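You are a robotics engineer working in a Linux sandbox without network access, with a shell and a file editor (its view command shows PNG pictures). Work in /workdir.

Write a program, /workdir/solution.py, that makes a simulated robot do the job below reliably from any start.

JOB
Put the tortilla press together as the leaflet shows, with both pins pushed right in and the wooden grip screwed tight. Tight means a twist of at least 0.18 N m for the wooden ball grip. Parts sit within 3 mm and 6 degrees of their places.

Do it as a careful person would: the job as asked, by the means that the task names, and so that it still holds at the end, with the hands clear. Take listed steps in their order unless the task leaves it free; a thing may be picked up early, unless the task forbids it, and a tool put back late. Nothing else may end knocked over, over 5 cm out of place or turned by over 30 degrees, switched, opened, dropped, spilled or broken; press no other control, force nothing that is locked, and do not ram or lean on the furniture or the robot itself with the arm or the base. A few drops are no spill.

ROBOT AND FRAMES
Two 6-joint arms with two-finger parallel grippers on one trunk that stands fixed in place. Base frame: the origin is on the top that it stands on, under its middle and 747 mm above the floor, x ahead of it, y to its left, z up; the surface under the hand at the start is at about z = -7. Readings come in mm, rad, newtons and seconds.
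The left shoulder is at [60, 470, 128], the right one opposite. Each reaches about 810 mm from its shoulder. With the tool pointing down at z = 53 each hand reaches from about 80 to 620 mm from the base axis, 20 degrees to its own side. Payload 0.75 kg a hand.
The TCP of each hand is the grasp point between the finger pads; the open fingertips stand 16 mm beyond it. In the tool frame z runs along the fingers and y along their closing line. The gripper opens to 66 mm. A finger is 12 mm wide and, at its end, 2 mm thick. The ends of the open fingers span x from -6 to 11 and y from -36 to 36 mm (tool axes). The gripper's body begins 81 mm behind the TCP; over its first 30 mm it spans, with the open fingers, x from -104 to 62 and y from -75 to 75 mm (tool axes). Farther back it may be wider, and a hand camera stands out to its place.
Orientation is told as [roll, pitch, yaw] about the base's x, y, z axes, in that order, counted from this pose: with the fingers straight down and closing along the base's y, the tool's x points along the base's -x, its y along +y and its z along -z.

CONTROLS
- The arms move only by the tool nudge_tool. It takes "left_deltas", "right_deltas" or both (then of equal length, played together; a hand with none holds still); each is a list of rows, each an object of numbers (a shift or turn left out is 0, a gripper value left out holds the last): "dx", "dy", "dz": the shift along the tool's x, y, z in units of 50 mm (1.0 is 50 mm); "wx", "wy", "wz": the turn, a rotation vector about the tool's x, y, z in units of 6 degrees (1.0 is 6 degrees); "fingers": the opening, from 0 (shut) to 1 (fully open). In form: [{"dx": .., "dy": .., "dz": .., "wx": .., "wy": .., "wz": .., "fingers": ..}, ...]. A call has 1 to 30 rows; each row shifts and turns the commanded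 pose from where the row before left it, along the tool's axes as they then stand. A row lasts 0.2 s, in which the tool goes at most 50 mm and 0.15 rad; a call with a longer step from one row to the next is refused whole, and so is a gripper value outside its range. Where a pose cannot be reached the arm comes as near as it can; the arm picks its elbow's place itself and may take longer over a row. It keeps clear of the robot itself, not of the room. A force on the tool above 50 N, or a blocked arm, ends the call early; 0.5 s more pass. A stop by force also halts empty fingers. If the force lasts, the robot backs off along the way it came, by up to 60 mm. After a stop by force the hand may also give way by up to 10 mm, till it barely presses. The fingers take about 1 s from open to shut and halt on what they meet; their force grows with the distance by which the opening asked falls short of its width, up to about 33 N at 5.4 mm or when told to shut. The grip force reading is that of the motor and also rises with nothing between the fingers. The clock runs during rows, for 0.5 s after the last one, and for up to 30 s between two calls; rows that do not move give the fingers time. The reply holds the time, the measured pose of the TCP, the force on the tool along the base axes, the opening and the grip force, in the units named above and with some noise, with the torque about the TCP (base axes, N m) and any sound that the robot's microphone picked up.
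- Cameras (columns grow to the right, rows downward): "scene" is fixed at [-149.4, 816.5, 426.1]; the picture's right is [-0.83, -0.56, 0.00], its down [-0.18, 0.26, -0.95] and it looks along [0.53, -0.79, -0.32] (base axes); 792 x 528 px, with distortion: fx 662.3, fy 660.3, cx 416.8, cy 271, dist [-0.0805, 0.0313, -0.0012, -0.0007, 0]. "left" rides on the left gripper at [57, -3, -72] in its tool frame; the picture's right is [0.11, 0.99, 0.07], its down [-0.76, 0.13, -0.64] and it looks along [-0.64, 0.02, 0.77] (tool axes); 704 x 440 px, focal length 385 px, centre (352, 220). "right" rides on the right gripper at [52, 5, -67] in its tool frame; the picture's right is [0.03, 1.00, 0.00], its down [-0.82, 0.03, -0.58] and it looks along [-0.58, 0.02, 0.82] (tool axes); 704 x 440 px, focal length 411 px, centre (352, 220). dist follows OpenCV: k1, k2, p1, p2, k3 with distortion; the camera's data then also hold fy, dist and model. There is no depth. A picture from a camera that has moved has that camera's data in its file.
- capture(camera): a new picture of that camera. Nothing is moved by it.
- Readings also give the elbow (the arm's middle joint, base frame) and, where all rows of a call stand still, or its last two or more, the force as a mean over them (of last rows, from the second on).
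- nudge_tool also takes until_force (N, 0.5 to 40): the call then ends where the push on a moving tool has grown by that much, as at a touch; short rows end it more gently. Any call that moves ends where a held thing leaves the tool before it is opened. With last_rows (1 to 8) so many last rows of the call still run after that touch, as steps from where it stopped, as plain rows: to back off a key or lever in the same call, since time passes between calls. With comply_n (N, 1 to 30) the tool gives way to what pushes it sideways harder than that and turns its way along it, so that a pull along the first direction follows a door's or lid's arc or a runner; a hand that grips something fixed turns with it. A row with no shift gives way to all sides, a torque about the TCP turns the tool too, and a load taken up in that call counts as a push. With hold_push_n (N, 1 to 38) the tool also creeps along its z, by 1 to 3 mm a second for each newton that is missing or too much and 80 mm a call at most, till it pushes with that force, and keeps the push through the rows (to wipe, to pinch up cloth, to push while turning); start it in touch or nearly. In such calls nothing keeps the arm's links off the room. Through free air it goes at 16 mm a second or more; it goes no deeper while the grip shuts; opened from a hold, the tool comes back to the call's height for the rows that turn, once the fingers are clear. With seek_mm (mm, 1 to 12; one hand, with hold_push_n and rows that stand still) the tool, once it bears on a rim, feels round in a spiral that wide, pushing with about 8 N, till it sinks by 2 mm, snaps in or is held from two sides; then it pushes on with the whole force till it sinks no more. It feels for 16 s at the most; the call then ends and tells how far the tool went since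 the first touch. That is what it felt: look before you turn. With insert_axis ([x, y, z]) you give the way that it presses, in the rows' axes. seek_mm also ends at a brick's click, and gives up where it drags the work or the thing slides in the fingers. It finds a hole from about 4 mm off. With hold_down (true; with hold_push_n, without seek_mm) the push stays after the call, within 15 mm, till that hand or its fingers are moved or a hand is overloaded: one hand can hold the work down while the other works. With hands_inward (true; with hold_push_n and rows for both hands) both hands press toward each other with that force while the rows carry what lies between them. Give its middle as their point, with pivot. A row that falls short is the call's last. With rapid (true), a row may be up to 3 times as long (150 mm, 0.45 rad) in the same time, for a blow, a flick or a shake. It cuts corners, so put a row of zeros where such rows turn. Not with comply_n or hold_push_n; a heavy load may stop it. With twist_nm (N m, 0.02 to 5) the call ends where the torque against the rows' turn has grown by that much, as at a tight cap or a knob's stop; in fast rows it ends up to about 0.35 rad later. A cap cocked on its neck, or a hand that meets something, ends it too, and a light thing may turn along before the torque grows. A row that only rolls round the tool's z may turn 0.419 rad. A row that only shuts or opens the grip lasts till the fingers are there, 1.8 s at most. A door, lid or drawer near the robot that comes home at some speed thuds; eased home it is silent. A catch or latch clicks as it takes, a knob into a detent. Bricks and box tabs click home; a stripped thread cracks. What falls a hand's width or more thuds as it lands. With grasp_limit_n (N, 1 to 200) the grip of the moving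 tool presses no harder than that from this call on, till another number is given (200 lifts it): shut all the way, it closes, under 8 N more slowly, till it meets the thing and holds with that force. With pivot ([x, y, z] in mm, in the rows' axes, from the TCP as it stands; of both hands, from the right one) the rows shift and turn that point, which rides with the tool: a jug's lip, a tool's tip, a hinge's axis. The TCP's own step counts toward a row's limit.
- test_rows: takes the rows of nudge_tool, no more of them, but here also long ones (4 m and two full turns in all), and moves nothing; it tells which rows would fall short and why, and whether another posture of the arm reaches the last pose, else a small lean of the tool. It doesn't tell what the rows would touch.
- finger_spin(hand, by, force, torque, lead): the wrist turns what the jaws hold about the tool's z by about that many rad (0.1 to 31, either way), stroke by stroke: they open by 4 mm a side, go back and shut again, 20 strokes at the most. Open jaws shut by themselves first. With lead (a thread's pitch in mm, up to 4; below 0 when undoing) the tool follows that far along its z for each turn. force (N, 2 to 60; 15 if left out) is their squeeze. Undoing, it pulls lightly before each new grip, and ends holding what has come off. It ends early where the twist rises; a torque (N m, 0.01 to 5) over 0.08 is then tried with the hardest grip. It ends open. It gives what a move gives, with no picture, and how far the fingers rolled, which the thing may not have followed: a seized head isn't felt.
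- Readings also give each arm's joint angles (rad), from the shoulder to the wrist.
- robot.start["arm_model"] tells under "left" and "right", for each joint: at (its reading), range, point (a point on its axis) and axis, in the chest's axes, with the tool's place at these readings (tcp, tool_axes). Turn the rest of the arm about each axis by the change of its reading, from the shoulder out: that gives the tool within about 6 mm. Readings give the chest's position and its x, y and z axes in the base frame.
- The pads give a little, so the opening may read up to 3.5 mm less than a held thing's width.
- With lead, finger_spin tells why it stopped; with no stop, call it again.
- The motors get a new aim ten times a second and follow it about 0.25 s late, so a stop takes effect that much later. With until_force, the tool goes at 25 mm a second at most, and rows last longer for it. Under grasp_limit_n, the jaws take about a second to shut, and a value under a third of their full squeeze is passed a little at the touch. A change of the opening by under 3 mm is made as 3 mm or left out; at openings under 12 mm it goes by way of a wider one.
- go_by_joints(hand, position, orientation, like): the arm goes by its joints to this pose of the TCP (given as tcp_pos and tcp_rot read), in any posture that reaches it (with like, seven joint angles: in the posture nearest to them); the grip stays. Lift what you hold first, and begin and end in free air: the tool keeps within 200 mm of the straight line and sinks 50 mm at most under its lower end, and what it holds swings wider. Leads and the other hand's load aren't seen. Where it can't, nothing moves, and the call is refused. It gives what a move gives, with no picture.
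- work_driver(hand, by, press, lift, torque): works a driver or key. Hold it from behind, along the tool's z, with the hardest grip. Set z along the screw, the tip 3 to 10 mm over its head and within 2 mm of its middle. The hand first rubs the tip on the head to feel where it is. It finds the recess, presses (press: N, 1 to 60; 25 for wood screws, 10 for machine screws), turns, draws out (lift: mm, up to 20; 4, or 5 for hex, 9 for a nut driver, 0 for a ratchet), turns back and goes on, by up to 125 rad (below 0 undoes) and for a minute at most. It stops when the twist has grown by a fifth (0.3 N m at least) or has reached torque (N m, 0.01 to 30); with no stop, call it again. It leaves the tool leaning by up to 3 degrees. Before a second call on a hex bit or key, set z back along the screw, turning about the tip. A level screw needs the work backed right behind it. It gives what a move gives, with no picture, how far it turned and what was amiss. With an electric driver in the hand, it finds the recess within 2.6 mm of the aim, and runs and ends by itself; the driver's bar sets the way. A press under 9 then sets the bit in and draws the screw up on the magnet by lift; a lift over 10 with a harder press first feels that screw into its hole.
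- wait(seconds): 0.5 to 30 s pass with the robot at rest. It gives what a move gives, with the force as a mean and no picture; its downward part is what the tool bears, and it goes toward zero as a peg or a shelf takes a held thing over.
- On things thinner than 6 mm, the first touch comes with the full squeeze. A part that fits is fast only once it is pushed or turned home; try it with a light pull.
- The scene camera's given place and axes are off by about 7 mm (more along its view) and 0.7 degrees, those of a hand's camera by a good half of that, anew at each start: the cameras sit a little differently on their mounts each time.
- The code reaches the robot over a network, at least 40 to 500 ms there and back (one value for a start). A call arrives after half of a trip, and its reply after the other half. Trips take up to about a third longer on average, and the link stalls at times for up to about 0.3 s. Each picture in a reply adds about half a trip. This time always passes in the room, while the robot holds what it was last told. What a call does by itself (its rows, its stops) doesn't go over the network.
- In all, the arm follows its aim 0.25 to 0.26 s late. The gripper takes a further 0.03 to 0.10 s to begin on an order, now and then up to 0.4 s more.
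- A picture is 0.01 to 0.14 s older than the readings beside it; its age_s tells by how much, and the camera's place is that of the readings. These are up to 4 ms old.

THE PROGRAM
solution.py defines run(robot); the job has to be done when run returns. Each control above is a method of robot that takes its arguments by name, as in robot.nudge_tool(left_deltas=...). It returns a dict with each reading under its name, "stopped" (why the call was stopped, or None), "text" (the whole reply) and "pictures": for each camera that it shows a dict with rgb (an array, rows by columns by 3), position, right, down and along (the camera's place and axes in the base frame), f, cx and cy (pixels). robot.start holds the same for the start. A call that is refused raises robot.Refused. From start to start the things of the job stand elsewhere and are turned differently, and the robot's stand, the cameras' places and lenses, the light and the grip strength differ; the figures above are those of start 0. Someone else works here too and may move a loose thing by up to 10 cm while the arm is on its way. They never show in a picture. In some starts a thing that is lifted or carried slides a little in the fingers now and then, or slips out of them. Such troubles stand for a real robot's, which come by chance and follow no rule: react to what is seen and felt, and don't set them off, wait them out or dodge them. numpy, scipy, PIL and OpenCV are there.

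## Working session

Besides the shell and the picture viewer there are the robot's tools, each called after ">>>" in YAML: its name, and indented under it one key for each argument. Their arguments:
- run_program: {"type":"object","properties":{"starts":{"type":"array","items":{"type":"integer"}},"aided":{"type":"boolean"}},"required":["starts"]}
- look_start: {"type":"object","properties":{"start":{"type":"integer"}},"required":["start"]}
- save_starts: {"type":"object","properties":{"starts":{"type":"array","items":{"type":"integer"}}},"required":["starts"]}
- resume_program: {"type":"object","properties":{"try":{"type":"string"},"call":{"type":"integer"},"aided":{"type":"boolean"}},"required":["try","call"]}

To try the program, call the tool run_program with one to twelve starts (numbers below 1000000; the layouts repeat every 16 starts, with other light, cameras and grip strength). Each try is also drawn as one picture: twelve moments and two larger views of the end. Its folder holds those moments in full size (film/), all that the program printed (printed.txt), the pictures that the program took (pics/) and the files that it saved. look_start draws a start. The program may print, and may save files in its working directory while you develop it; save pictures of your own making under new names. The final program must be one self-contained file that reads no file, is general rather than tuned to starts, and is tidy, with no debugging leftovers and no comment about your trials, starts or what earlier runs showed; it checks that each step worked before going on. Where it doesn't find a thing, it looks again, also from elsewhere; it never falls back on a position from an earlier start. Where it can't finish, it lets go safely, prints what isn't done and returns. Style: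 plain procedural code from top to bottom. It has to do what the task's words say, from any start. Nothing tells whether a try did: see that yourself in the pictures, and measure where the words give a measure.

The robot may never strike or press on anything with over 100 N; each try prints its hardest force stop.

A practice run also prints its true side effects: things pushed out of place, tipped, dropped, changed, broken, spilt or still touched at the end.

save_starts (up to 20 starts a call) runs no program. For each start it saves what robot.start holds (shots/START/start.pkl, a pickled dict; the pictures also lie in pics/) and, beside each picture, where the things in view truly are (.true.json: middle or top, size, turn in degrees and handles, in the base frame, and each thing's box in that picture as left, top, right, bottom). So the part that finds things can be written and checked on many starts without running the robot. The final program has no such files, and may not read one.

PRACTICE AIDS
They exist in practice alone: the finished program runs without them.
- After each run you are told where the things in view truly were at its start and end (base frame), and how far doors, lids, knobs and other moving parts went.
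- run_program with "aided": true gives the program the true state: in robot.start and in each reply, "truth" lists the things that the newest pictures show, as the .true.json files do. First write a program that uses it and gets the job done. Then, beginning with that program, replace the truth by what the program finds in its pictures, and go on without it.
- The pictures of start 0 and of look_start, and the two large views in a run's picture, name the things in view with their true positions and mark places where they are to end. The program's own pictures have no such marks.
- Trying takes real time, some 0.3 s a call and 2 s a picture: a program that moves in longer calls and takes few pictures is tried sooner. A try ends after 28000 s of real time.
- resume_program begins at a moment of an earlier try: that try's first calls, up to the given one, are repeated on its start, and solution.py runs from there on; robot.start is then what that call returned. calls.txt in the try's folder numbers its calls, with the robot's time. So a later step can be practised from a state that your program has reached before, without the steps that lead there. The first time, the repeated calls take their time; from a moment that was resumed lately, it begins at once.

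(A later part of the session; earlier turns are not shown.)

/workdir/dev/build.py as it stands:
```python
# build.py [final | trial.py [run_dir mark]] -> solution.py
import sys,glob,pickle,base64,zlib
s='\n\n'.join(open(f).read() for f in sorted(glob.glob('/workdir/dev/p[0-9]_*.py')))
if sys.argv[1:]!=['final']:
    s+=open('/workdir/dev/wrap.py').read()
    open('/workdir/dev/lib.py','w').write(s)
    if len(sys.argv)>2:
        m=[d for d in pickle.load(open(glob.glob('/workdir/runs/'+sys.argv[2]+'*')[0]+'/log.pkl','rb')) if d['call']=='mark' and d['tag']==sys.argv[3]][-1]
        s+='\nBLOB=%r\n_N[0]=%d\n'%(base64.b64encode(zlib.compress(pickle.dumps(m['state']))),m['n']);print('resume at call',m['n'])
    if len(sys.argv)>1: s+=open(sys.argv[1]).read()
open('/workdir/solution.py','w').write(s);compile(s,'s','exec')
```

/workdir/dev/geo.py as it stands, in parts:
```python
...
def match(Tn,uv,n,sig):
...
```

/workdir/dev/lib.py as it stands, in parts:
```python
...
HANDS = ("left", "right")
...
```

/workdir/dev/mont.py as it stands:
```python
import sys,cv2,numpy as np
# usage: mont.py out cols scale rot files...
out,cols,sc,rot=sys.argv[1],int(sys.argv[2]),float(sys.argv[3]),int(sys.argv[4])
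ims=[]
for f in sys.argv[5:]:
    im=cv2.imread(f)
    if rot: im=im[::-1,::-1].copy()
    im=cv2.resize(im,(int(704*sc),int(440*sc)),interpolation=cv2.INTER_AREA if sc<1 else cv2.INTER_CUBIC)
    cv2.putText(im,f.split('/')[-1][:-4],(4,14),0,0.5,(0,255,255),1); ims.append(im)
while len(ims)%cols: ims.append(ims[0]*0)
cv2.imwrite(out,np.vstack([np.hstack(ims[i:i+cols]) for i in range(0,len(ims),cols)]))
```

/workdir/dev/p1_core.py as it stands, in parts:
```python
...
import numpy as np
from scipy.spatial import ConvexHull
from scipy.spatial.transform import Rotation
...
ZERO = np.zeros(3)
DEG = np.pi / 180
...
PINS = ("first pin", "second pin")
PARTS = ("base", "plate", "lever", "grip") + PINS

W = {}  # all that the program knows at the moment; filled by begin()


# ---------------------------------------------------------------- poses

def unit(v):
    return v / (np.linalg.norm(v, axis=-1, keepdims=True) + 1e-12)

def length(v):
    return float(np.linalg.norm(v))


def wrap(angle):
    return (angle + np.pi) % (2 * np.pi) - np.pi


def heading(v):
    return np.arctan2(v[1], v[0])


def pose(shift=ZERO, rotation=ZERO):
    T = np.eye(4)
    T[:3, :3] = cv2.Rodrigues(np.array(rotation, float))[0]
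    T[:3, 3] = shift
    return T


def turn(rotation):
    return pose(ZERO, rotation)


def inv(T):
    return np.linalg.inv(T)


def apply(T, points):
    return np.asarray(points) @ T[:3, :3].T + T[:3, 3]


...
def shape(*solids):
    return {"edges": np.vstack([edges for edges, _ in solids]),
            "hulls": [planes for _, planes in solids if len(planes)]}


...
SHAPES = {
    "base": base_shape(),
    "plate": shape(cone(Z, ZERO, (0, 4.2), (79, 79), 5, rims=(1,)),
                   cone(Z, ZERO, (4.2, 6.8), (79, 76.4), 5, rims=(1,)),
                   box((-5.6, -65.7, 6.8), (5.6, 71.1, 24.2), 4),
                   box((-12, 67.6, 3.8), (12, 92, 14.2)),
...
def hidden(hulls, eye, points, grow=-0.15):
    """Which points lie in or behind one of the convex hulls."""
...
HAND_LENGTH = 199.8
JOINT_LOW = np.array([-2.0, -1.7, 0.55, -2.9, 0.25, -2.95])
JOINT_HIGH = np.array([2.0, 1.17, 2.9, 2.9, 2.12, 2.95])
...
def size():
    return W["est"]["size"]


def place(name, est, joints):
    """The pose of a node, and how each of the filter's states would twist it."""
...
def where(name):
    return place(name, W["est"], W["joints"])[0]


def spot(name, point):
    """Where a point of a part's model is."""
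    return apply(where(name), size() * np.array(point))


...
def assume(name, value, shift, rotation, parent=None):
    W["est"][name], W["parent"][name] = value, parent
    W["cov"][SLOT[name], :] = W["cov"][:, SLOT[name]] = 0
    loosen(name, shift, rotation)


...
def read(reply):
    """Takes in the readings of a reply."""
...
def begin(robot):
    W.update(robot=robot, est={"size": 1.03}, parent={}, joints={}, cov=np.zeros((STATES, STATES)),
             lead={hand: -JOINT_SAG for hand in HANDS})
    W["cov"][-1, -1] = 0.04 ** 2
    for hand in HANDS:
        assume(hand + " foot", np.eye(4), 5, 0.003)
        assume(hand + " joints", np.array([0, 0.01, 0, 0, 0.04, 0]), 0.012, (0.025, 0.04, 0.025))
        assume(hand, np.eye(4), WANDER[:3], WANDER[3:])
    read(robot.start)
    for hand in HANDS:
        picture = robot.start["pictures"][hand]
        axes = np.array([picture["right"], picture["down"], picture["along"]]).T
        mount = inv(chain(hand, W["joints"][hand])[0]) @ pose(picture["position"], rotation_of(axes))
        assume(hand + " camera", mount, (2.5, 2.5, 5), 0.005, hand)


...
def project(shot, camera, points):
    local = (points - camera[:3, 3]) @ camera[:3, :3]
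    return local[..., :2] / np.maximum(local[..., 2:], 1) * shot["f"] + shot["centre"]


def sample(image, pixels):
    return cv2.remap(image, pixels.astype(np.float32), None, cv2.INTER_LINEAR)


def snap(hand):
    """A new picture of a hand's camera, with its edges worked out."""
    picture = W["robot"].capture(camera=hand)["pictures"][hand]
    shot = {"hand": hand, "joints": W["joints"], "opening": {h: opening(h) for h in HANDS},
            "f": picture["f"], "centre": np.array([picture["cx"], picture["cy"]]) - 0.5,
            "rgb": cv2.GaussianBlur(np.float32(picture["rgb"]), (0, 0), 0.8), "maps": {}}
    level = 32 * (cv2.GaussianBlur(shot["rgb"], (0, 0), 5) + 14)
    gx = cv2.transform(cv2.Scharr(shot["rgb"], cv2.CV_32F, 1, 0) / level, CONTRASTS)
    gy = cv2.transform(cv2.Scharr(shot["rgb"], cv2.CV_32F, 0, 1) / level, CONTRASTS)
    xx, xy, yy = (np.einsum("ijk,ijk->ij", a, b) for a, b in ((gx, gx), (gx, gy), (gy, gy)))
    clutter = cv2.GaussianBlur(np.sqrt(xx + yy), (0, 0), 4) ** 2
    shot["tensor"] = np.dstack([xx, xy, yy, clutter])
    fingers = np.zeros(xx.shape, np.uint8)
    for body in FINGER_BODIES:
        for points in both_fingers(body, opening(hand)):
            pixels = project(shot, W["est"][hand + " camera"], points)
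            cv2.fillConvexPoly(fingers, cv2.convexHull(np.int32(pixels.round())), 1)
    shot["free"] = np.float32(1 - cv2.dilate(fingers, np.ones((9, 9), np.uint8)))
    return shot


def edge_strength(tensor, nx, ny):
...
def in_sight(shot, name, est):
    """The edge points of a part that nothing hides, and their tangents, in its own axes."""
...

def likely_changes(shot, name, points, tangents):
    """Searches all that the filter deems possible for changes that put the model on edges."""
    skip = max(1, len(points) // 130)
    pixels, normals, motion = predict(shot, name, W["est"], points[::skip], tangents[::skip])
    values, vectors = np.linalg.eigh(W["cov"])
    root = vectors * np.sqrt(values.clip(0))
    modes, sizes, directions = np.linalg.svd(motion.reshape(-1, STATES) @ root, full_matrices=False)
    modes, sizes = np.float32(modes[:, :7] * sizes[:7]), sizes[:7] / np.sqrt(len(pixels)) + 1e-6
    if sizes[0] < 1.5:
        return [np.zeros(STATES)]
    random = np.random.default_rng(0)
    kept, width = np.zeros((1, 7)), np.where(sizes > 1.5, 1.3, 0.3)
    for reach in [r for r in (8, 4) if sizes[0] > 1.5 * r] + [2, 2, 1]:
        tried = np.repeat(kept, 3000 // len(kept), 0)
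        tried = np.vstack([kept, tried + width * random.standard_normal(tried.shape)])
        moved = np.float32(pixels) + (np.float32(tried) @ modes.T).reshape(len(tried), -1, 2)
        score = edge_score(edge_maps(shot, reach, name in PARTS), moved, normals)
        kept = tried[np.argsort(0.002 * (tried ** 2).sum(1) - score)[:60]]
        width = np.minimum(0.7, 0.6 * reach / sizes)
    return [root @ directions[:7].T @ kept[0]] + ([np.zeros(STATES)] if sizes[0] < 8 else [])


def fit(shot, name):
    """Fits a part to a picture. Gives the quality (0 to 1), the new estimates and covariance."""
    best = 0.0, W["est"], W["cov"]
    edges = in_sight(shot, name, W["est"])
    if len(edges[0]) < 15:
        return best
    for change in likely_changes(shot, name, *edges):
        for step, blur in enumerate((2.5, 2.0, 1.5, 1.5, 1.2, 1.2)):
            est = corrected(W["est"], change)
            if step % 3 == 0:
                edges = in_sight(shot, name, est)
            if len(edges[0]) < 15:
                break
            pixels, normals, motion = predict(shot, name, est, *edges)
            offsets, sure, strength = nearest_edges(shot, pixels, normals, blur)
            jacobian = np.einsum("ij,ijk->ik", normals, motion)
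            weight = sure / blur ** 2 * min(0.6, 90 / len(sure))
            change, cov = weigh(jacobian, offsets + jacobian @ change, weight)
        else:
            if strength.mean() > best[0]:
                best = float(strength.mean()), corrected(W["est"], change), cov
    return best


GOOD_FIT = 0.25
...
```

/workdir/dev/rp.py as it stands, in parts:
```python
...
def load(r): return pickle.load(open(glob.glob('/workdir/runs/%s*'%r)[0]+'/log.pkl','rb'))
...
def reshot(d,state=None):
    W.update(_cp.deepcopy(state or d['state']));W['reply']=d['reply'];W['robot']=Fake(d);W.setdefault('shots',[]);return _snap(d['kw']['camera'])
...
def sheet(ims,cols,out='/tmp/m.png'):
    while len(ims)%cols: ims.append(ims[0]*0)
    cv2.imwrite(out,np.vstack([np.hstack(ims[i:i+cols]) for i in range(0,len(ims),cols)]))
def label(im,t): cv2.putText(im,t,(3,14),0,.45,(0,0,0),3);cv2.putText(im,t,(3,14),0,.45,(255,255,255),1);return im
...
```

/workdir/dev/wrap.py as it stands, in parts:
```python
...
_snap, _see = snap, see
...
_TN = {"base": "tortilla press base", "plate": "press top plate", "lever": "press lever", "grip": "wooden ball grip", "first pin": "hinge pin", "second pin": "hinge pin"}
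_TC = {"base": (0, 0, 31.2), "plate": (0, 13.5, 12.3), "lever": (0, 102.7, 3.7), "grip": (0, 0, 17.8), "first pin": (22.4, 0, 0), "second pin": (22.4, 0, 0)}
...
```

>>> run_program:
  starts: [17,18,19,20,22,23,26,27,28,30,31]
  aided: true

```text
start 17: the program ran to its end; ended at 66 s after 45 calls; force stops 0; side effects: none; picture: runs/010_start17/film.png
truly, at the start (base frame, mm): tortilla press base middle [342.0, 61.0, 35.0], turned -89.0 degrees; press top plate middle [329.0, 295.0, 16.0], turned -134.0 degrees; hinge pin middle [370.0, -180.0, 12.0], turned -102.0 degrees; press lever middle [360.0, -86.0, 22.0], turned -88.0 degrees; hinge pin middle [476.0, -208.0, 12.0], turned -14.0 degrees; wooden ball grip middle [470.0, 315.0, 21.0], turned 127.0 degrees; green drying board middle [352.0, 77.0, 6.0], turned -88.0 degrees; tortilla press leaflet middle [622.0, 91.0, 126.0], turned -88.0 degrees
truly, at the end (base frame, mm): tortilla press base middle [342.0, 61.0, 35.0], turned -89.0 degrees; press top plate middle [329.0, 295.0, 16.0], turned -134.0 degrees; hinge pin middle [370.0, -180.0, 12.0], turned -102.0 degrees; press lever middle [360.0, -86.0, 22.0], turned -88.0 degrees; hinge pin middle [476.0, -208.0, 12.0], turned -14.0 degrees; wooden ball grip middle [470.0, 315.0, 21.0], turned 127.0 degrees
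right [-14.9   8.8 -11.7  71.5   4.8 -26.2] [ 1.2 -1.6  1.2] size 0.997
left [  9.   -1.7  13.3  -3.6  20.8 -33.8] [ 3.9 -0.3  0.1] size 1.004
== end at call 45 t=66
cpu 3 s

start 18: the program ran to its end; ended at 79 s after 43 calls; force stops 0; side effects: none; picture: runs/010_start18/film.png
truly, at the start (base frame, mm): tortilla press base middle [255.0, 41.0, 40.0], turned -100.0 degrees; press top plate middle [318.0, 270.0, 21.0], turned 157.0 degrees; hinge pin middle [173.0, -305.0, 17.0], turned 46.0 degrees; press lever middle [256.0, -132.0, 26.0], turned -62.0 degrees; hinge pin middle [313.0, -302.0, 17.0], turned -2.0 degrees; wooden ball grip middle [414.0, 377.0, 26.0], turned -169.0 degrees
truly, at the end (base frame, mm): tortilla press base middle [255.0, 41.0, 40.0], turned -100.0 degrees; press top plate middle [318.0, 270.0, 21.0], turned 157.0 degrees; hinge pin middle [173.0, -305.0, 17.0], turned 46.0 degrees; press lever middle [256.0, -132.0, 26.0], turned -62.0 degrees; hinge pin middle [313.0, -302.0, 17.0], turned -2.0 degrees; wooden ball grip middle [414.0, 377.0, 26.0], turned -169.0 degrees
  [18] the right upper arm leant on something, up to 24 N | stopped in row 8 (right hand): the arm was blocked (upper arm on something outside); the commanded pose is now the measured one
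right [-3.1  4.6 -6.5  2.2 34.  36.8] [1.3 1.5 3.4] size 1.010
left [-18.3  -6.    3.7  39.7 -28.8 -23. ] [-3.4 -2.6  1.9] size 1.011
== end at call 43 t=78
cpu 3 s

start 19: the program ran to its end; ended at 74 s after 43 calls; force stops 0; side effects: none; picture: runs/010_start19/film.png
truly, at the start (base frame, mm): tortilla press base middle [298.0, 19.0, 40.0], turned -122.0 degrees; press top plate middle [347.0, 230.0, 20.0], turned -166.0 degrees; hinge pin middle [232.0, -181.0, 16.0], turned 133.0 degrees; press lever middle [280.0, -108.0, 25.0], turned -123.0 degrees; hinge pin middle [334.0, -259.0, 17.0], turned -49.0 degrees; wooden ball grip middle [472.0, 235.0, 26.0], turned 23.0 degrees; green drying board middle [305.0, 46.0, 10.0], turned -103.0 degrees; tortilla press leaflet middle [579.0, -2.0, 130.0], turned -106.0 degrees
truly, at the end (base frame, mm): tortilla press base middle [298.0, 19.0, 40.0], turned -122.0 degrees; press top plate middle [347.0, 230.0, 20.0], turned -166.0 degrees; hinge pin middle [232.0, -181.0, 16.0], turned 133.0 degrees; press lever middle [280.0, -108.0, 25.0], turned -123.0 degrees; hinge pin middle [334.0, -259.0, 17.0], turned -49.0 degrees; wooden ball grip middle [472.0, 235.0, 26.0], turned 23.0 degrees
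right [  4.2  -1.9   1.6 -35.2  12.3 -55.7] [1.2 1.5 3.7] size 1.057
left [  3.4 -10.5  16.3 -19.6   3.9  -6.4] [ 5.7 -3.6  0.6] size 1.056
== end at call 43 t=74
cpu 3 s

start 20: the program ran to its end; ended at 72 s after 43 calls; force stops 0; side effects: none; picture: runs/010_start20/film.png
truly, at the start (base frame, mm): tortilla press base middle [314.0, 49.0, 42.0], turned -98.0 degrees; press top plate middle [385.0, 271.0, 22.0], turned -33.0 degrees; hinge pin middle [309.0, -326.0, 18.0], turned 162.0 degrees; press lever middle [328.0, -120.0, 28.0], turned 93.0 degrees; hinge pin middle [357.0, -285.0, 18.0], turned -147.0 degrees; wooden ball grip middle [425.0, 436.0, 27.0], turned -163.0 degrees; green drying board middle [320.0, 64.0, 11.0], turned -90.0 degrees; tortilla press leaflet middle [593.0, 85.0, 131.0], turned -89.0 degrees
truly, at the end (base frame, mm): tortilla press base middle [314.0, 49.0, 42.0], turned -98.0 degrees; press top plate middle [385.0, 271.0, 22.0], turned -33.0 degrees; hinge pin middle [309.0, -326.0, 18.0], turned 162.0 degrees; press lever middle [328.0, -120.0, 28.0], turned 93.0 degrees; hinge pin middle [357.0, -285.0, 18.0], turned -147.0 degrees; wooden ball grip middle [425.0, 436.0, 27.0], turned -163.0 degrees
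  [5] not seen: lever 0.24
right [  2.8   8.9  -0.7 -11.1 -14.7 -54.5] [-1.7 -2.1  4.7] size 1.080
left [-1.6  5.1 -3.   8.3 -0.2 30.7] [-0.2 -1.3  0.3] size 1.080
== end at call 43 t=72
cpu 3 s

start 22: the program ran to its end; ended at 68 s after 43 calls; force stops 0; side effects: none; picture: runs/010_start22/film.png
truly, at the start (base frame, mm): tortilla press base middle [321.0, 101.0, 37.0], turned -77.0 degrees; press top plate middle [384.0, 275.0, 18.0], turned -81.0 degrees; hinge pin middle [311.0, -198.0, 25.0], turned 22.0 degrees; press lever middle [369.0, -94.0, 25.0], turned -100.0 degrees; hinge pin middle [429.0, -195.0, 14.0], turned -114.0 degrees; wooden ball grip middle [319.0, 429.0, 23.0], turned -123.0 degrees; green drying board middle [333.0, 81.0, 8.0], turned -89.0 degrees; tortilla press leaflet middle [600.0, 113.0, 128.0], turned -90.0 degrees
truly, at the end (base frame, mm): tortilla press base middle [321.0, 101.0, 37.0], turned -77.0 degrees; press top plate middle [384.0, 275.0, 18.0], turned -81.0 degrees; hinge pin middle [311.0, -198.0, 25.0], turned 22.0 degrees; press lever middle [369.0, -94.0, 25.0], turned -100.0 degrees; hinge pin middle [429.0, -195.0, 14.0], turned -114.0 degrees; wooden ball grip middle [319.0, 429.0, 23.0], turned -123.0 degrees
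right [  9.   -1.1   1.6 -17.8 -19.3  35.4] [-1.1  1.3 -1.3] size 1.029
left [ -6.3   6.1  -5.2  31.3  34.  -43.5] [ 3.9 -3.3  0.3] size 1.032
== end at call 43 t=68
cpu 3 s

start 23: the program ran to its end; ended at 76 s after 47 calls; force stops 0; side effects: none; picture: runs/010_start23/film.png
truly, at the start (base frame, mm): tortilla press base middle [314.0, -23.0, 38.0], turned -80.0 degrees; press top plate middle [271.0, 190.0, 17.0], turned -125.0 degrees; hinge pin middle [389.0, -361.0, 13.0], turned 44.0 degrees; press lever middle [407.0, -179.0, 24.0], turned 119.0 degrees; hinge pin middle [467.0, -354.0, 13.0], turned 98.0 degrees; wooden ball grip middle [263.0, 439.0, 13.0], turned 174.0 degrees; green drying board middle [319.0, -28.0, 6.0], turned -77.0 degrees
truly, at the end (base frame, mm): tortilla press base middle [314.0, -23.0, 38.0], turned -80.0 degrees; press top plate middle [271.0, 190.0, 17.0], turned -125.0 degrees; hinge pin middle [389.0, -361.0, 13.0], turned 44.0 degrees; press lever middle [407.0, -179.0, 24.0], turned 119.0 degrees; hinge pin middle [467.0, -354.0, 13.0], turned 98.0 degrees; wooden ball grip middle [263.0, 439.0, 13.0], turned 174.0 degrees; green drying board middle [319.0, -28.0, 6.0], turned -77.0 degrees
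  [5] not seen: lever 0.22
right [ 18.3   3.1   0.7 -57.1 -11.5 -55.9] [-1.9  2.1  0.9] size 1.075
  [33] not seen: lever 0.21
  [31] not seen: base 0.24
left [-9.6  2.1  0.6 44.5 33.9 -3.1] [ 3.4 -0.4 -2.8] size 1.082
== end at call 47 t=76
cpu 3 s

start 26: the program ran to its end; ended at 65 s after 45 calls; force stops 0; side effects: none; picture: runs/010_start26/film.png
truly, at the start (base frame, mm): tortilla press base middle [338.0, 78.0, 42.0], turned -89.0 degrees; press top plate middle [343.0, 280.0, 23.0], turned -152.0 degrees; hinge pin middle [346.0, -265.0, 19.0], turned 95.0 degrees; press lever middle [358.0, -130.0, 27.0], turned -99.0 degrees; hinge pin middle [403.0, -254.0, 19.0], turned 85.0 degrees; wooden ball grip middle [443.0, 403.0, 28.0], turned -9.0 degrees; green drying board middle [345.0, 62.0, 12.0], turned -93.0 degrees; tortilla press leaflet middle [612.0, 60.0, 132.0], turned -92.0 degrees
truly, at the end (base frame, mm): tortilla press base middle [338.0, 78.0, 42.0], turned -89.0 degrees; press top plate middle [343.0, 280.0, 23.0], turned -152.0 degrees; hinge pin middle [346.0, -265.0, 19.0], turned 95.0 degrees; press lever middle [358.0, -130.0, 27.0], turned -99.0 degrees; hinge pin middle [403.0, -254.0, 19.0], turned 85.0 degrees; wooden ball grip middle [443.0, 403.0, 28.0], turned -9.0 degrees
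right [ 0.5  3.7  0.4 -4.3  4.6 36.1] [ 0.8 -0.1  0.5] size 1.046
left [ -4.1   2.3  -4.2  -1.1 -10.2 -50.7] [-1.3 -0.5 -0.5] size 1.045
== end at call 45 t=65
cpu 3 s

start 27: the program ran to its end; ended at 69 s after 45 calls; force stops 0; side effects: none; picture: runs/010_start27/film.png
truly, at the start (base frame, mm): tortilla press base middle [288.0, -23.0, 35.0], turned 66.0 degrees; press top plate middle [302.0, 226.0, 15.0], turned 69.0 degrees; hinge pin middle [224.0, -220.0, 11.0], turned -110.0 degrees; press lever middle [244.0, -141.0, 22.0], turned -106.0 degrees; hinge pin middle [299.0, -316.0, 11.0], turned 117.0 degrees; wooden ball grip middle [442.0, 427.0, 12.0], turned 9.0 degrees
truly, at the end (base frame, mm): tortilla press base middle [288.0, -23.0, 35.0], turned 66.0 degrees; press top plate middle [302.0, 226.0, 15.0], turned 69.0 degrees; hinge pin middle [224.0, -220.0, 11.0], turned -110.0 degrees; press lever middle [244.0, -141.0, 22.0], turned -106.0 degrees; hinge pin middle [299.0, -316.0, 11.0], turned 117.0 degrees; wooden ball grip middle [442.0, 427.0, 12.0], turned 9.0 degrees
right [ -2.5  -8.2   8.1   7.2  26.4 -13.7] [ 3.   3.2 -1.4] size 1.047
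left [ 1.1 -6.6  6.8 -4.4 18.9 34.5] [ 2.4 -1.9  0.8] size 1.056
== end at call 45 t=69
cpu 3 s

start 28: the program ran to its end; ended at 73 s after 43 calls; force stops 0; side effects: none; picture: runs/010_start28/film.png
truly, at the start (base frame, mm): tortilla press base middle [275.0, -2.0, 39.0], turned 5.0 degrees; press top plate middle [355.0, 244.0, 19.0], turned -6.0 degrees; hinge pin middle [288.0, -336.0, 15.0], turned -176.0 degrees; press lever middle [412.0, -130.0, 19.0], turned -8.0 degrees; hinge pin middle [341.0, -268.0, 16.0], turned 23.0 degrees; wooden ball grip middle [293.0, 379.0, 25.0], turned -1.0 degrees
truly, at the end (base frame, mm): tortilla press base middle [275.0, -2.0, 39.0], turned 5.0 degrees; press top plate middle [355.0, 244.0, 19.0], turned -6.0 degrees; hinge pin middle [288.0, -336.0, 15.0], turned -176.0 degrees; press lever middle [412.0, -130.0, 19.0], turned -8.0 degrees; hinge pin middle [341.0, -268.0, 16.0], turned 23.0 degrees; wooden ball grip middle [293.0, 379.0, 25.0], turned -1.0 degrees
right [  6.1   5.2  -8.7 -24.   -0.2  16.2] [-1.4  0.9  0.5] size 1.028
left [-2.1  0.3 -3.3  1.2  3.5 92.1] [ 1.  -1.4  1. ] size 1.033
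== end at call 43 t=73
cpu 3 s

start 30: the program ran to its end; ended at 71 s after 49 calls; force stops 0; side effects: none; picture: runs/010_start30/film.png
truly, at the start (base frame, mm): tortilla press base middle [316.0, -7.0, 34.0], turned -104.0 degrees; press top plate middle [406.0, 203.0, 14.0], turned 43.0 degrees; hinge pin middle [298.0, -248.0, 10.0], turned 18.0 degrees; press lever middle [348.0, -127.0, 21.0], turned -97.0 degrees; hinge pin middle [372.0, -312.0, 10.0], turned 133.0 degrees; wooden ball grip middle [468.0, 509.0, 10.0], turned -125.0 degrees; green drying board middle [335.0, 38.0, 4.0], turned -95.0 degrees; tortilla press leaflet middle [605.0, 40.0, 124.0], turned -97.0 degrees
truly, at the end (base frame, mm): tortilla press base middle [316.0, -7.0, 34.0], turned -104.0 degrees; press top plate middle [406.0, 203.0, 14.0], turned 43.0 degrees; hinge pin middle [298.0, -248.0, 10.0], turned 18.0 degrees; press lever middle [348.0, -127.0, 21.0], turned -97.0 degrees; hinge pin middle [372.0, -312.0, 10.0], turned 133.0 degrees; wooden ball grip middle [468.0, 509.0, 10.0], turned -125.0 degrees
right [ -8.6  -4.5   3.   48.6  -5.2 -65.5] [ 2.1 -0.9  1.7] size 1.050
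left [  3.9  -5.7   3.8 -13.3   2.4 -27.4] [ 0.5  0.7 -1.8] size 1.051
== end at call 49 t=71
cpu 3 s

start 31: the program ran to its end; ended at 69 s after 43 calls; force stops 0; side effects: none; picture: runs/010_start31/film.png
truly, at the start (base frame, mm): tortilla press base middle [248.0, -79.0, 34.0], turned -61.0 degrees; press top plate middle [242.0, 160.0, 15.0], turned 116.0 degrees; hinge pin middle [335.0, -366.0, 12.0], turned -136.0 degrees; press lever middle [289.0, -224.0, 20.0], turned -90.0 degrees; hinge pin middle [420.0, -307.0, 12.0], turned -25.0 degrees; wooden ball grip middle [281.0, 283.0, 21.0], turned -65.0 degrees; green drying board middle [272.0, -77.0, 6.0], turned -80.0 degrees; window sash middle [653.0, 548.0, 569.0], turned to 0.0 degrees (shut 0.0, open 80.0); window handle middle [537.0, 753.0, 527.0], turned to 0.0 degrees (shut 0.0, open 90.0); tortilla press leaflet middle [539.0, -40.0, 127.0], turned -79.0 degrees
truly, at the end (base frame, mm): tortilla press base middle [248.0, -79.0, 34.0], turned -61.0 degrees; press top plate middle [242.0, 160.0, 15.0], turned 116.0 degrees; hinge pin middle [335.0, -366.0, 12.0], turned -136.0 degrees; press lever middle [289.0, -224.0, 20.0], turned -90.0 degrees; hinge pin middle [420.0, -307.0, 12.0], turned -25.0 degrees; wooden ball grip middle [281.0, 283.0, 21.0], turned -65.0 degrees; green drying board middle [272.0, -77.0, 6.0], turned -80.0 degrees
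truly, parts that move: window sash turns from 0 (shut) to 80 (open) degrees: 0 at the start, 0 to 0 on the way, 0 at the end; window handle turns from 0 (shut) to 90 (open) degrees: 0 at the start, 0 to 0 on the way, 0 at the end; brown carton back bottom flap turns from 90 (shut) to 0 (open) degrees: 0 at the start, 0 to 0 on the way, 0 at the end; brown carton right bottom flap turns from 90 (shut) to 0 (open) degrees: -0 at the start, -0 to -0 on the way, -0 at the end; brown carton front bottom flap turns from 90 (shut) to 0 (open) degrees: 0 at the start, 0 to 0 on the way, 0 at the end
  [7] not seen: grip 0.23
right [  0.5   1.3   0.6 -26.4  35.3   0.5] [0.5 0.9 0.2] size 0.959
  [28] not seen: base 0.23
  [28] not seen: lever 0.25
left [  7.2  -7.6  -4.8 -54.6  28.4 -59.8] [ 4.4 -0.5  0.5] size 0.961
== end at call 43 t=69
cpu 3 s
```

```bash
cd /workdir; python3 - <<'E'
import sys;sys.path.insert(0,'dev')
from rp import *
L=load('010_start18')
for d in L:
    if d['call']=='nudge_tool' and 14<=d['n']<=22: print(d['n'],d['right_joint angles'],d['right_elbow'],d['right_tcp_pos'])
for r in sorted(glob.glob('runs/010*')):
    L=load(r[5:])
    for h in HANDS:
        E=np.array([d[h+'_elbow'] for d in L if d['call']=='nudge_tool']);print(r[-2:],h,E[E[:,0].argmin()],E[abs(E[:,1]).argmax()],end=' ')
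    print()
E
python3 dev/mont.py /tmp/m.png 3 .7 0 runs/010_start18/film/*0[3-5]*; ls runs/010_start18/film
```

```text
14 [1.279, -0.152, 0.0, 2.028, -0.199, 1.115, 0.864] [64.1, -456.9, 434.1] [188.8, -163.5, 149.3]
16 [-0.073, -0.834, 0.0, 2.62, 0.443, 1.375, -1.778] [-122.2, -457.0, 373.8] [177.0, -394.2, 128.8]
18 [0.517, -0.808, 0.0, 2.559, 0.194, 1.382, -0.653] [-93.0, -557.0, 378.0] [147.4, -376.9, 128.3]
20 [0.04, -0.501, 0.0, 2.445, 0.431, 1.058, -1.377] [-31.9, -473.9, 419.8] [278.0, -388.6, 127.7]
22 [0.904, -0.417, 0.0, 2.304, -0.234, 1.112, 0.965] [18.9, -522.9, 425.9] [245.8, -300.3, 139.9]
17 left [-60.  495.1 408.1] [ 29.1 505.  430. ] 17 right [  10.1 -491.9  428.9] [  11.1 -492.   428.8] 
18 left [-58.9 496.1 409. ] [-58.9 496.1 409. ] 18 right [-122.2 -457.   373.8] [ -93. -557.  378.] 
19 left [-63.1 498.1 406. ] [-63.1 498.1 406. ] 19 right [  -3.9 -494.   426.1] [   8.9 -502.9  427.9] 
20 left [-62.9 497.2 407. ] [-62.9 497.2 407. ] 20 right [ -37.9 -469.   417.9] [  12.1 -519.9  425.9] 
22 left [-69.9 493.1 404.1] [-40.9 527.2 411. ] 22 right [  -9.9 -494.2  425.1] [  -9.9 -494.2  425.1] 
23 left [-72.9 572.9 384.1] [-72.9 572.9 384.1] 23 right [  14.1 -488.   430. ] [  15.  -488.   429.9] 
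26 left [-59.9 493.9 408. ] [-55.  494.8 409.9] 26 right [  12.8 -488.8  429.9] [  13.9 -489.   429.9] 
27 left [-68.9 498.1 403.9] [-68.9 498.1 403.9] 27 right [ -49.1 -470.1  414. ] [  41.2 -529.9  427.1] 
28 left [-73.9 437.  401.1] [-22.9 537.1 415. ] 28 right [ -69.1 -440.   403.3] [  -5.9 -560.9  413.1] 
30 left [-58.  496.  408.8] [-57.2 498.8 409.1] 30 right [  -4.8 -492.   426. ] [  43.1 -498.2  432. ] 
31 left [-58.9 491.9 408.9] [ 23.  535.1 425.1] 31 right [ -37.2 -444.1  417. ] [   3.1 -517.8  424.9] 
00_0s.png
01_7s.png
02_13s.png
03_21s.png
04_30s.png
05_36s.png
06_49s.png
07_54s.png
08_63s.png
09_71s.png
10_78s.png
11_79s.png
```

View /tmp/m.png

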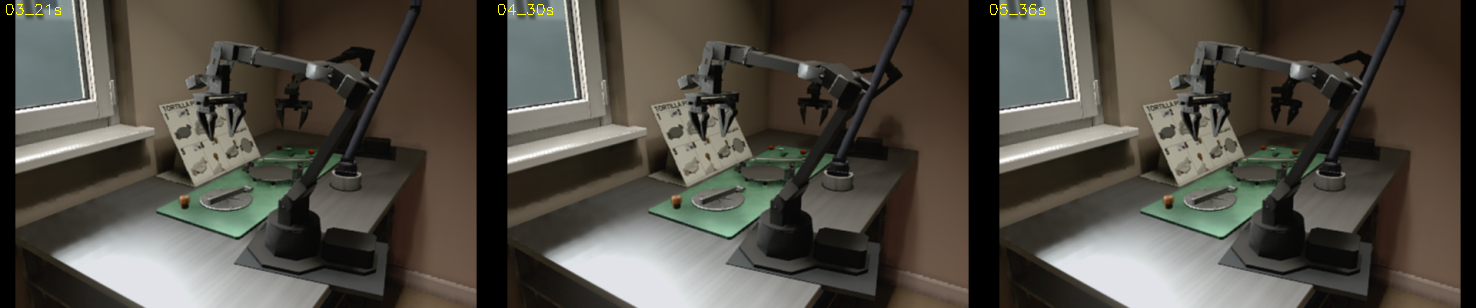

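```bash
cd /workdir; python3 - <<'E'
import sys;sys.path.insert(0,'dev')
from rp import *
ims=[]
for r in ('010_start18','010_start22','010_start23','010_start27','010_start30','010_start31'):
    L=load(r)
    for h in ('right','left'):
        for d in [d for d in L if d['call']=='capture' and d['kw']['camera']==h][:3]:
            ims.append(label(cv2.resize(cv2.imdecode(d['picture']['rgb'],1)[::-1,::-1,::-1],None,fx=.38,fy=.38,interpolation=cv2.INTER_AREA),r[-2:]+':%d'%d['n']))
sheet(ims,6)
E
```

```text
(no output)
```

View /tmp/m.png

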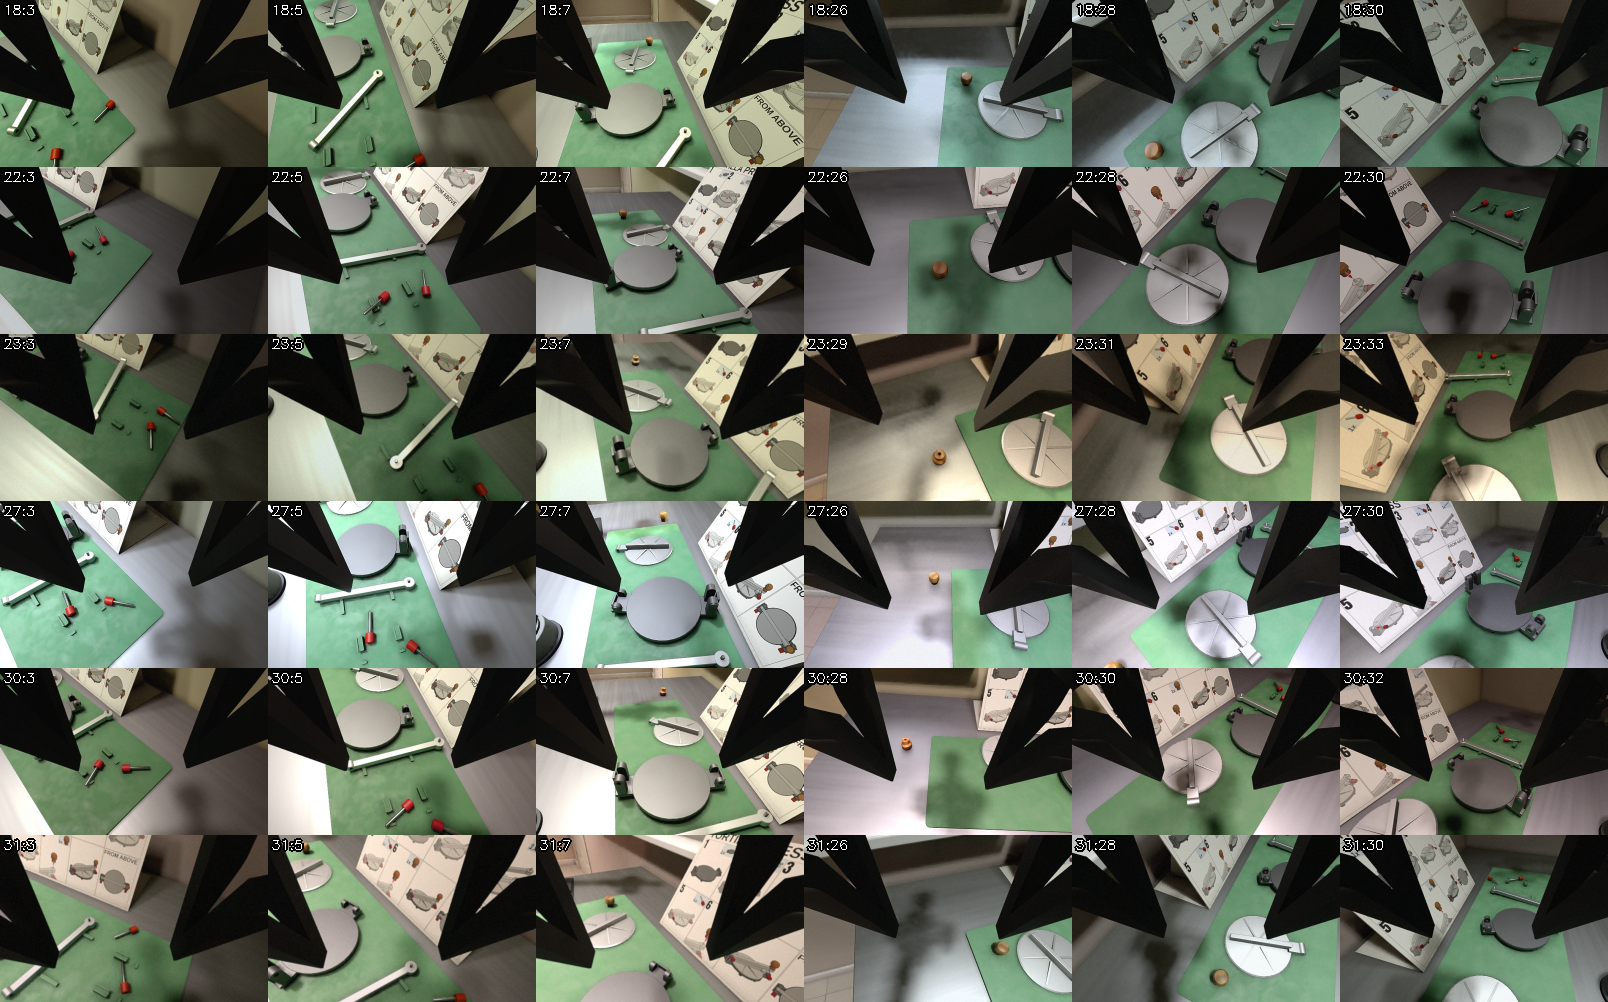

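```bash
cd /workdir; cat > /tmp/col.py <<'E'
import sys;sys.path.insert(0,'/workdir/dev')
from rp import *
np.set_printoptions(precision=2)
ims=[]
for r in ('010_start18','010_start22','010_start23','010_start27','010_start30','010_start31'):
    L=load(r)
    for h in ('right','left'):
        for d in [d for d in L if d['call']=='capture' and d['kw']['camera']==h][:3]:
            s=reshot(d);c=np.log(cv2.GaussianBlur(s['rgb'],(0,0),1)+8);R,G,B=c.transpose(2,0,1)
            green=(G-.7*R-.3*B>.17)&(G-B>-.02)
            ok=(s['free']>0)&~green&(G>4)
            m=np.median((c-G[...,None])[ok],0);c=c-m;R,G,B=c.transpose(2,0,1)
            im=np.zeros(s['rgb'].shape,np.uint8)+60
            im[green]=(0,160,0);im[(R-G>.17)&(R-B>.4)]=(0,160,255);im[(R-G>.5)&(R-B>.5)]=(0,0,255);im[s['free']==0]=0
            ims.append(label(cv2.resize(im[::-1,::-1],None,fx=.38,fy=.38,interpolation=cv2.INTER_AREA),r[-2:]+' %.2f %.2f'%(m[0],m[2])))
sheet(ims,6)
E
python3 /tmp/col.py
```

```text
(no output)
```

View /tmp/m.png

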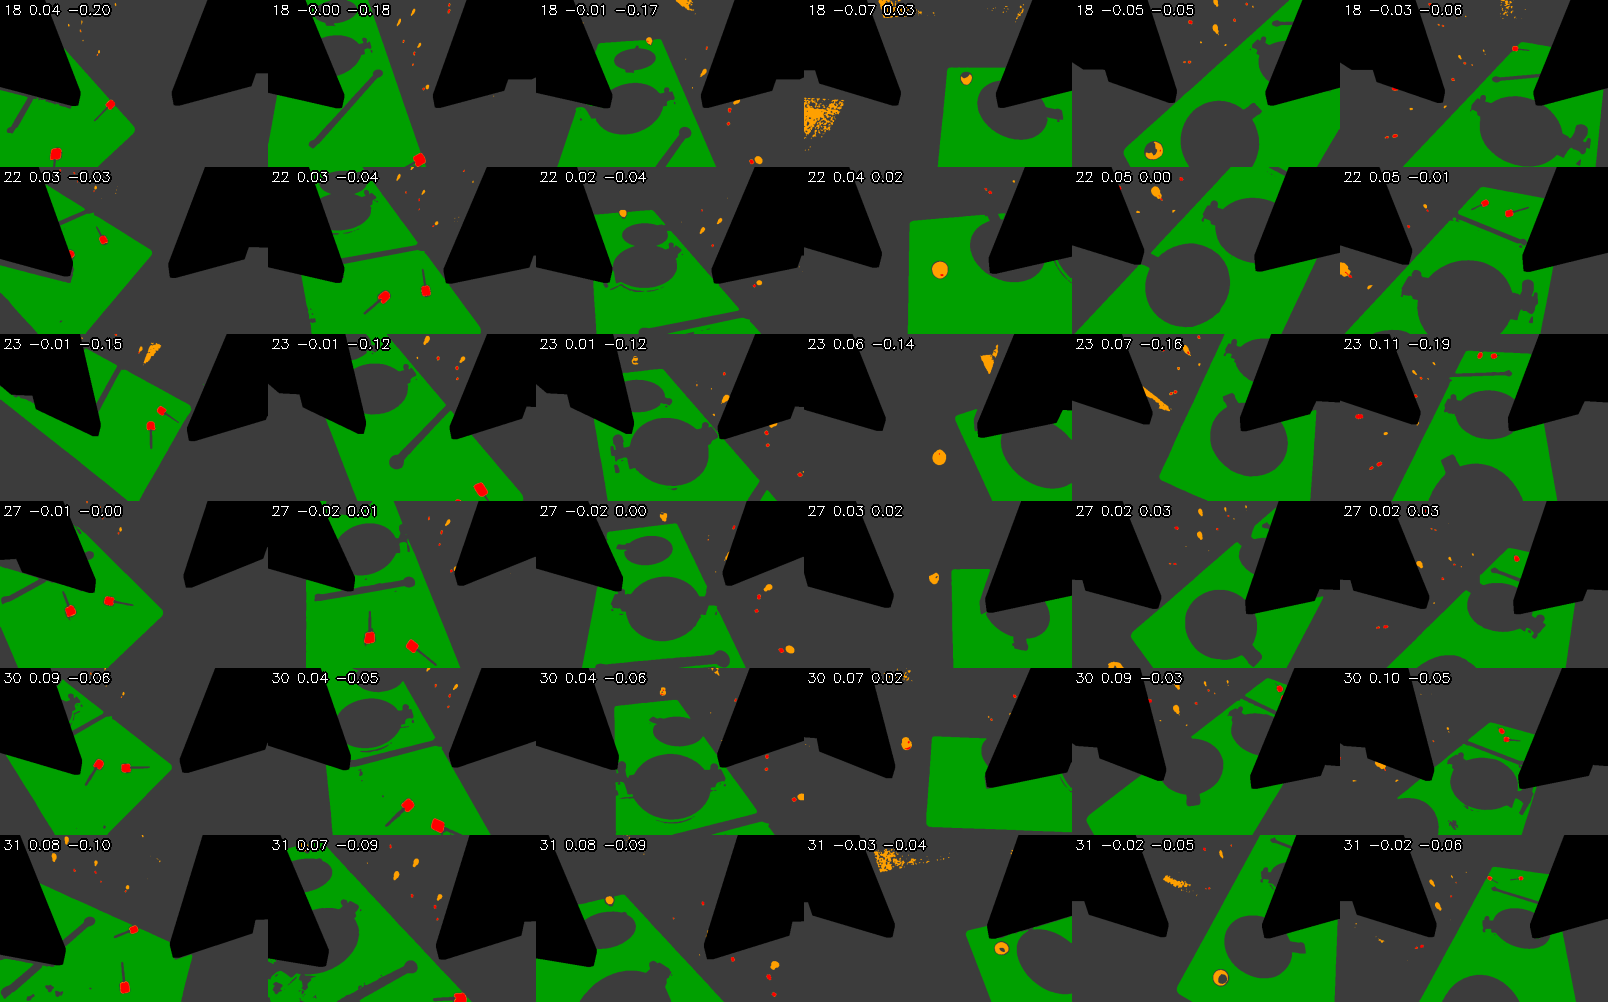

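```bash
cd /workdir; python3 - <<'E'
s=open('dev/p1_core.py').read()
s=s.replace('''    shot["free"] = np.float32(1 - cv2.dilate(fingers, np.ones((9, 9), np.uint8)))
    return shot
''','''    shot["free"] = np.float32(1 - cv2.dilate(fingers, np.ones((9, 9), np.uint8)))
    shot.update(colour_masks(shot["rgb"], shot["free"]))
    return shot
''')
s=s.replace('''def snap(hand):''','''def colour_masks(rgb, free):
    logs = np.log(cv2.GaussianBlur(rgb, (0, 0), 1) + 8)
    red, blue = logs[..., 0] - logs[..., 1], logs[..., 2] - logs[..., 1]
    green = (0.7 * red + 0.3 * blue < -0.17) & (blue < 0.02)
    grey = (free > 0) & ~green & (logs[..., 1] > 4) & (abs(red) < 0.2)
    if grey.sum() > 3000:
        red, blue = red - np.median(red[grey]), blue - np.median(blue[grey])
    return {"green": green, "not green": ~green, "red": (red > 0.45) & (red - blue > 0.45),
            "wood": (red > 0.14) & (red - blue > 0.33) & (blue < -0.5 * red)}


def snap(hand):''')
s=s.replace('''def likely_changes(shot, name, points, tangents):
    """Searches all that the filter deems possible for changes that put the model on edges."""''','''def likely_changes(shot, name, points, tangents, limit):
    """Searches what the filter deems possible, within about limit pixels, for changes that put
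    the model on edges."""''')
s=s.replace('''np.where(sizes > 1.5, 1.3, 0.3)
    for reach in [r for r in (8, 4) if sizes[0] > 1.5 * r] + [2, 2, 1]:''','''np.where(sizes > 1.5, np.minimum(1.3, limit / sizes), 0.3)
    for reach in [r for r in (8, 4) if min(sizes[0], limit) > 1.5 * r] + [2, 2, 1]:''')
s=s.replace("def fit(shot, name):","def fit(shot, name, limit=40):").replace("likely_changes(shot, name, *edges):","likely_changes(shot, name, *edges, limit):")
s=s.replace("np.array([0, 0.01, 0, 0, 0.04, 0]), 0.012, (0.025, 0.04, 0.025))","np.array([0, 0, 0, 0, 0.02, 0]), 0.012, (0.035, 0.035, 0.045))")
s=s.replace("JOINT_LOW = np.array([-2.0, -1.7,","JOINT_LOW = np.array([-2.0, -0.8,")
open('dev/p1_core.py','w').write(s)
E
cat > dev/p2_find.py <<'E'
# ---------------------------------------------------------------- finding the parts

CELL = 2.5
GRID = np.dstack(np.meshgrid(np.arange(70, 640, CELL), np.arange(-620, 660, CELL), 0, indexing="ij"))
COLOUR = {"base": "not green", "plate": "not green", "lever": "not green", "grip": "wood",
          "first pin": "red", "second pin": "red"}
MIDDLE = {"base": 18 * Z, "plate": 5 * Z, "lever": 105 * Y, "grip": 23 * Z,
          "first pin": ZERO, "second pin": ZERO}
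# How a part may rest: its roll, and the height of its middle over the board.
RESTS = {"base": [(0, 18)], "plate": [(0, 5)], "lever": [(0, 14)], "first pin": [(0, 10)],
         "second pin": [(0, 10)], "grip": [(0, 21), (np.pi, 10), (75 * DEG, 14)]}
SLANT = {"base": 0.002, "plate": 0.02, "lever": 0.04, "grip": (0.1, 0.1, 0),
         "first pin": (0, 0.2, 0), "second pin": (0, 0.2, 0)}


def ground():
    return where("base")[2, 3] if "base" in W["est"] else 4.0


def middle(name):
    return spot(name, MIDDLE[name])


def from_above(shot, image, height):
    """The image as it would lie on a level plane; zero where the camera doesn't see well."""
    camera = place(shot["hand"] + " camera", W["est"], shot["joints"])[0]
    near = np.linalg.norm(GRID - camera[:3, 3], axis=2) < 1.8 * camera[2, 3] + 30
    return sample(np.float32(image) * shot["free"], project(shot, camera, GRID + height * Z)) * near


def find_board(shots):
    """The green board's middle, with x toward the leaflet, and its half width and length."""
    votes = sum(from_above(shot, shot["green"] - 0.4, ground()) for shot in shots)
    green = cv2.morphologyEx(np.uint8(votes > 0), cv2.MORPH_OPEN, np.ones((9, 9), np.uint8))
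    if green.sum() < 5000:
        raise Unfinished("the green board isn't in sight")
    centre, sides, angle = cv2.minAreaRect(np.float32(GRID[green > 0][:, :2]))
    across = np.arctan(np.tan((angle + 90 * (sides[0] > sides[1])) * DEG))
    W["board"], W["board size"] = pose((*centre, 0), across * Z), np.sort(sides) / 2


def footprint(name, T, points):
    """Which of the points lie straight below the part when it has that pose."""
    below, eye = points.reshape(-1, 3) * [1, 1, 0] - 200 * Z, T[:3, 3] + 1e5 * Z
    covered = hidden(SHAPES[name]["hulls"], apply(inv(T), eye) / size(), apply(inv(T), below) / size())
    return covered.reshape(points.shape[:-1])


def resting(name, at, yaw, roll, height):
    return (pose((*at[:2], ground() + height * size()), yaw * Z) @ turn(roll * X)
            @ pose(-size() * MIDDLE[name]))


def outline_matches(shot, name):
    """Places and turns at which the part's colour and outline show, each with its score."""
    height = ground() + RESTS[name][0][1]
    solid = from_above(shot, shot["not green"] - 0.5, height)
    colour = cv2.GaussianBlur(from_above(shot, shot[COLOUR[name]], height), (0, 0), 2)
    allowed = (colour > 0.35) & (apply(inv(W["board"]), GRID)[..., 0] < W["board size"][0] + 12)
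    if not allowed.any():
        return []
    half = 54
    cells = CELL * np.dstack(np.mgrid[-half:half + 1, -half:half + 1, 0:1])
    template = np.float32(footprint(name, resting(name, ZERO, 0, *RESTS[name][0]), cells))
    template = cv2.GaussianBlur(template, (0, 0), 1) - cv2.GaussianBlur(template, (0, 0), 5)
    template /= template.clip(0).sum()
    yaws = [0] if name == "grip" else range(0, 360, 5)
    scores = np.array([cv2.filter2D(solid, -1, cv2.warpAffine(
        template, cv2.getRotationMatrix2D((half, half), yaw, 1), template.shape)) for yaw in yaws])
    scores = (scores + colour * (COLOUR[name] != "not green")) * allowed
    peaks = (scores > 0.3) & (scores == maximum_filter(scores, (7, 17, 17), mode="wrap"))
    return [(scores[k, i, j], GRID[i, j], yaws[k] * DEG, shot) for k, i, j in np.argwhere(peaks)]


def pick_pose(name, guesses, shots):
    """Tries each guess of a pose, first on its own picture. Keeps the one that the pictures bear out."""
    start = W["est"], W["cov"]
    best = 0, *start
    for guess, own in guesses:
        W["est"], W["cov"] = dict(start[0]), start[1].copy()
        up = abs(guess[2, :3])
        assume(name, guess, 30 - 25 * up, SLANT[name] + 0.2 * up)
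        proof = 0
        for shot in [own] + [shot for shot in shots if shot is not own]:
            quality, est, cov = fit(shot, name, 9 if shot is own else 40)
            if quality > GOOD_FIT:
                W["est"], W["cov"] = est, cov
                proof += (quality - 0.8 * GOOD_FIT) * np.sqrt(len(in_sight(shot, name, est)[0]))
            elif shot is own:
                break
        if proof > best[0]:
            best = proof, W["est"], W["cov"]
    proof, W["est"], W["cov"] = best
    return proof > 0


def search(name, shots):
    """Looks for a part anywhere in these pictures."""
    W["est"].pop(name, None)
    taken = [middle(other) for other in PARTS if other in W["est"] and COLOUR[other] == COLOUR[name]]
    matches = [match for shot in shots for match in outline_matches(shot, name)
               if all(length((match[1] - other)[:2]) > 14 for other in taken)]
    guesses = []
    for _, at, yaw, shot in sorted(matches, key=lambda match: -match[0])[:2 if name == "grip" else 8]:
        for roll, height in RESTS[name]:
            turns = 8 if 0 < roll < 3 else 1
            guesses += [(resting(name, at, yaw + 2 * np.pi * i / turns, roll, height), shot)
                        for i in range(turns)]
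    return pick_pose(name, guesses, shots)
E
python3 - <<'E'
s=open('/workdir/dev/p1_core.py').read()
s=s.replace("from scipy.spatial import ConvexHull","from scipy.ndimage import maximum_filter\nfrom scipy.spatial import ConvexHull")
s=s.replace('''filled by begin()

''','''filled by begin()


class Unfinished(Exception):
    """The job can't be carried on."""

''')
open('/workdir/dev/p1_core.py','w').write(s)
E
python3 dev/build.py; cat > dev/o_find.py <<'E'
from rp import *
import time
for r in sorted(glob.glob('/workdir/runs/010*')):
    if sys.argv[1:] and r[-2:] not in sys.argv[1:]: continue
    L=load(r.split('/')[-1]);C=[d for d in L if d['call']=='capture'];S={}
    for h in HANDS: S[h]=[reshot(d) for d in C if d['kw']['camera']==h][:3]
    W.update(_cp.deepcopy(C[0]['state']))
    for n in PARTS: W['est'].pop(n,None)
    for h in HANDS:
        assume(h+' joints',np.array([0,0,0,0,.02,0]),.012,(.035,.035,.045))
        for s in S[h]: _see(s,h)
    find_board(S['left']+S['right']);t0=time.time();out=''
    for n,h in (('base','right'),('lever','right'),('first pin','right'),('second pin','right'),('plate','left'),('grip','left')):
        ok=search(n,S[h])
        if not ok: out+=' %s NONE |'%n[:3];continue
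        c=spot(n,_TC[n]);t=min([t for t in L[0]['start']['truth'] if t['name']==_TN[n]],key=lambda t:length(t['centre']-c));T=where(n)
        out+=' %s %.0f %.0f |'%(n[:3],length((c-t['centre'])),wrap(heading(T[:3,0])-(t['yaw']+180*(n in PINS))*DEG)/DEG if n!='grip' else np.arccos(T[2,2])/DEG-t['tilt'])
    find_board(S['left']+S['right'])
    print(r[-2:],out,W['board'][:2,3],'%.0f'%(heading(W['board'][:3,0])/DEG),W['board size'],'%.0fs'%(time.time()-t0))
E
cd dev; python3 o_find.py
```

```text
Traceback (most recent call last):
  File "/workdir/dev/o_find.py", line 7, in <module>
    W.update(_cp.deepcopy(C[0]['state']))
             ^^^
NameError: name '_cp' is not defined
```

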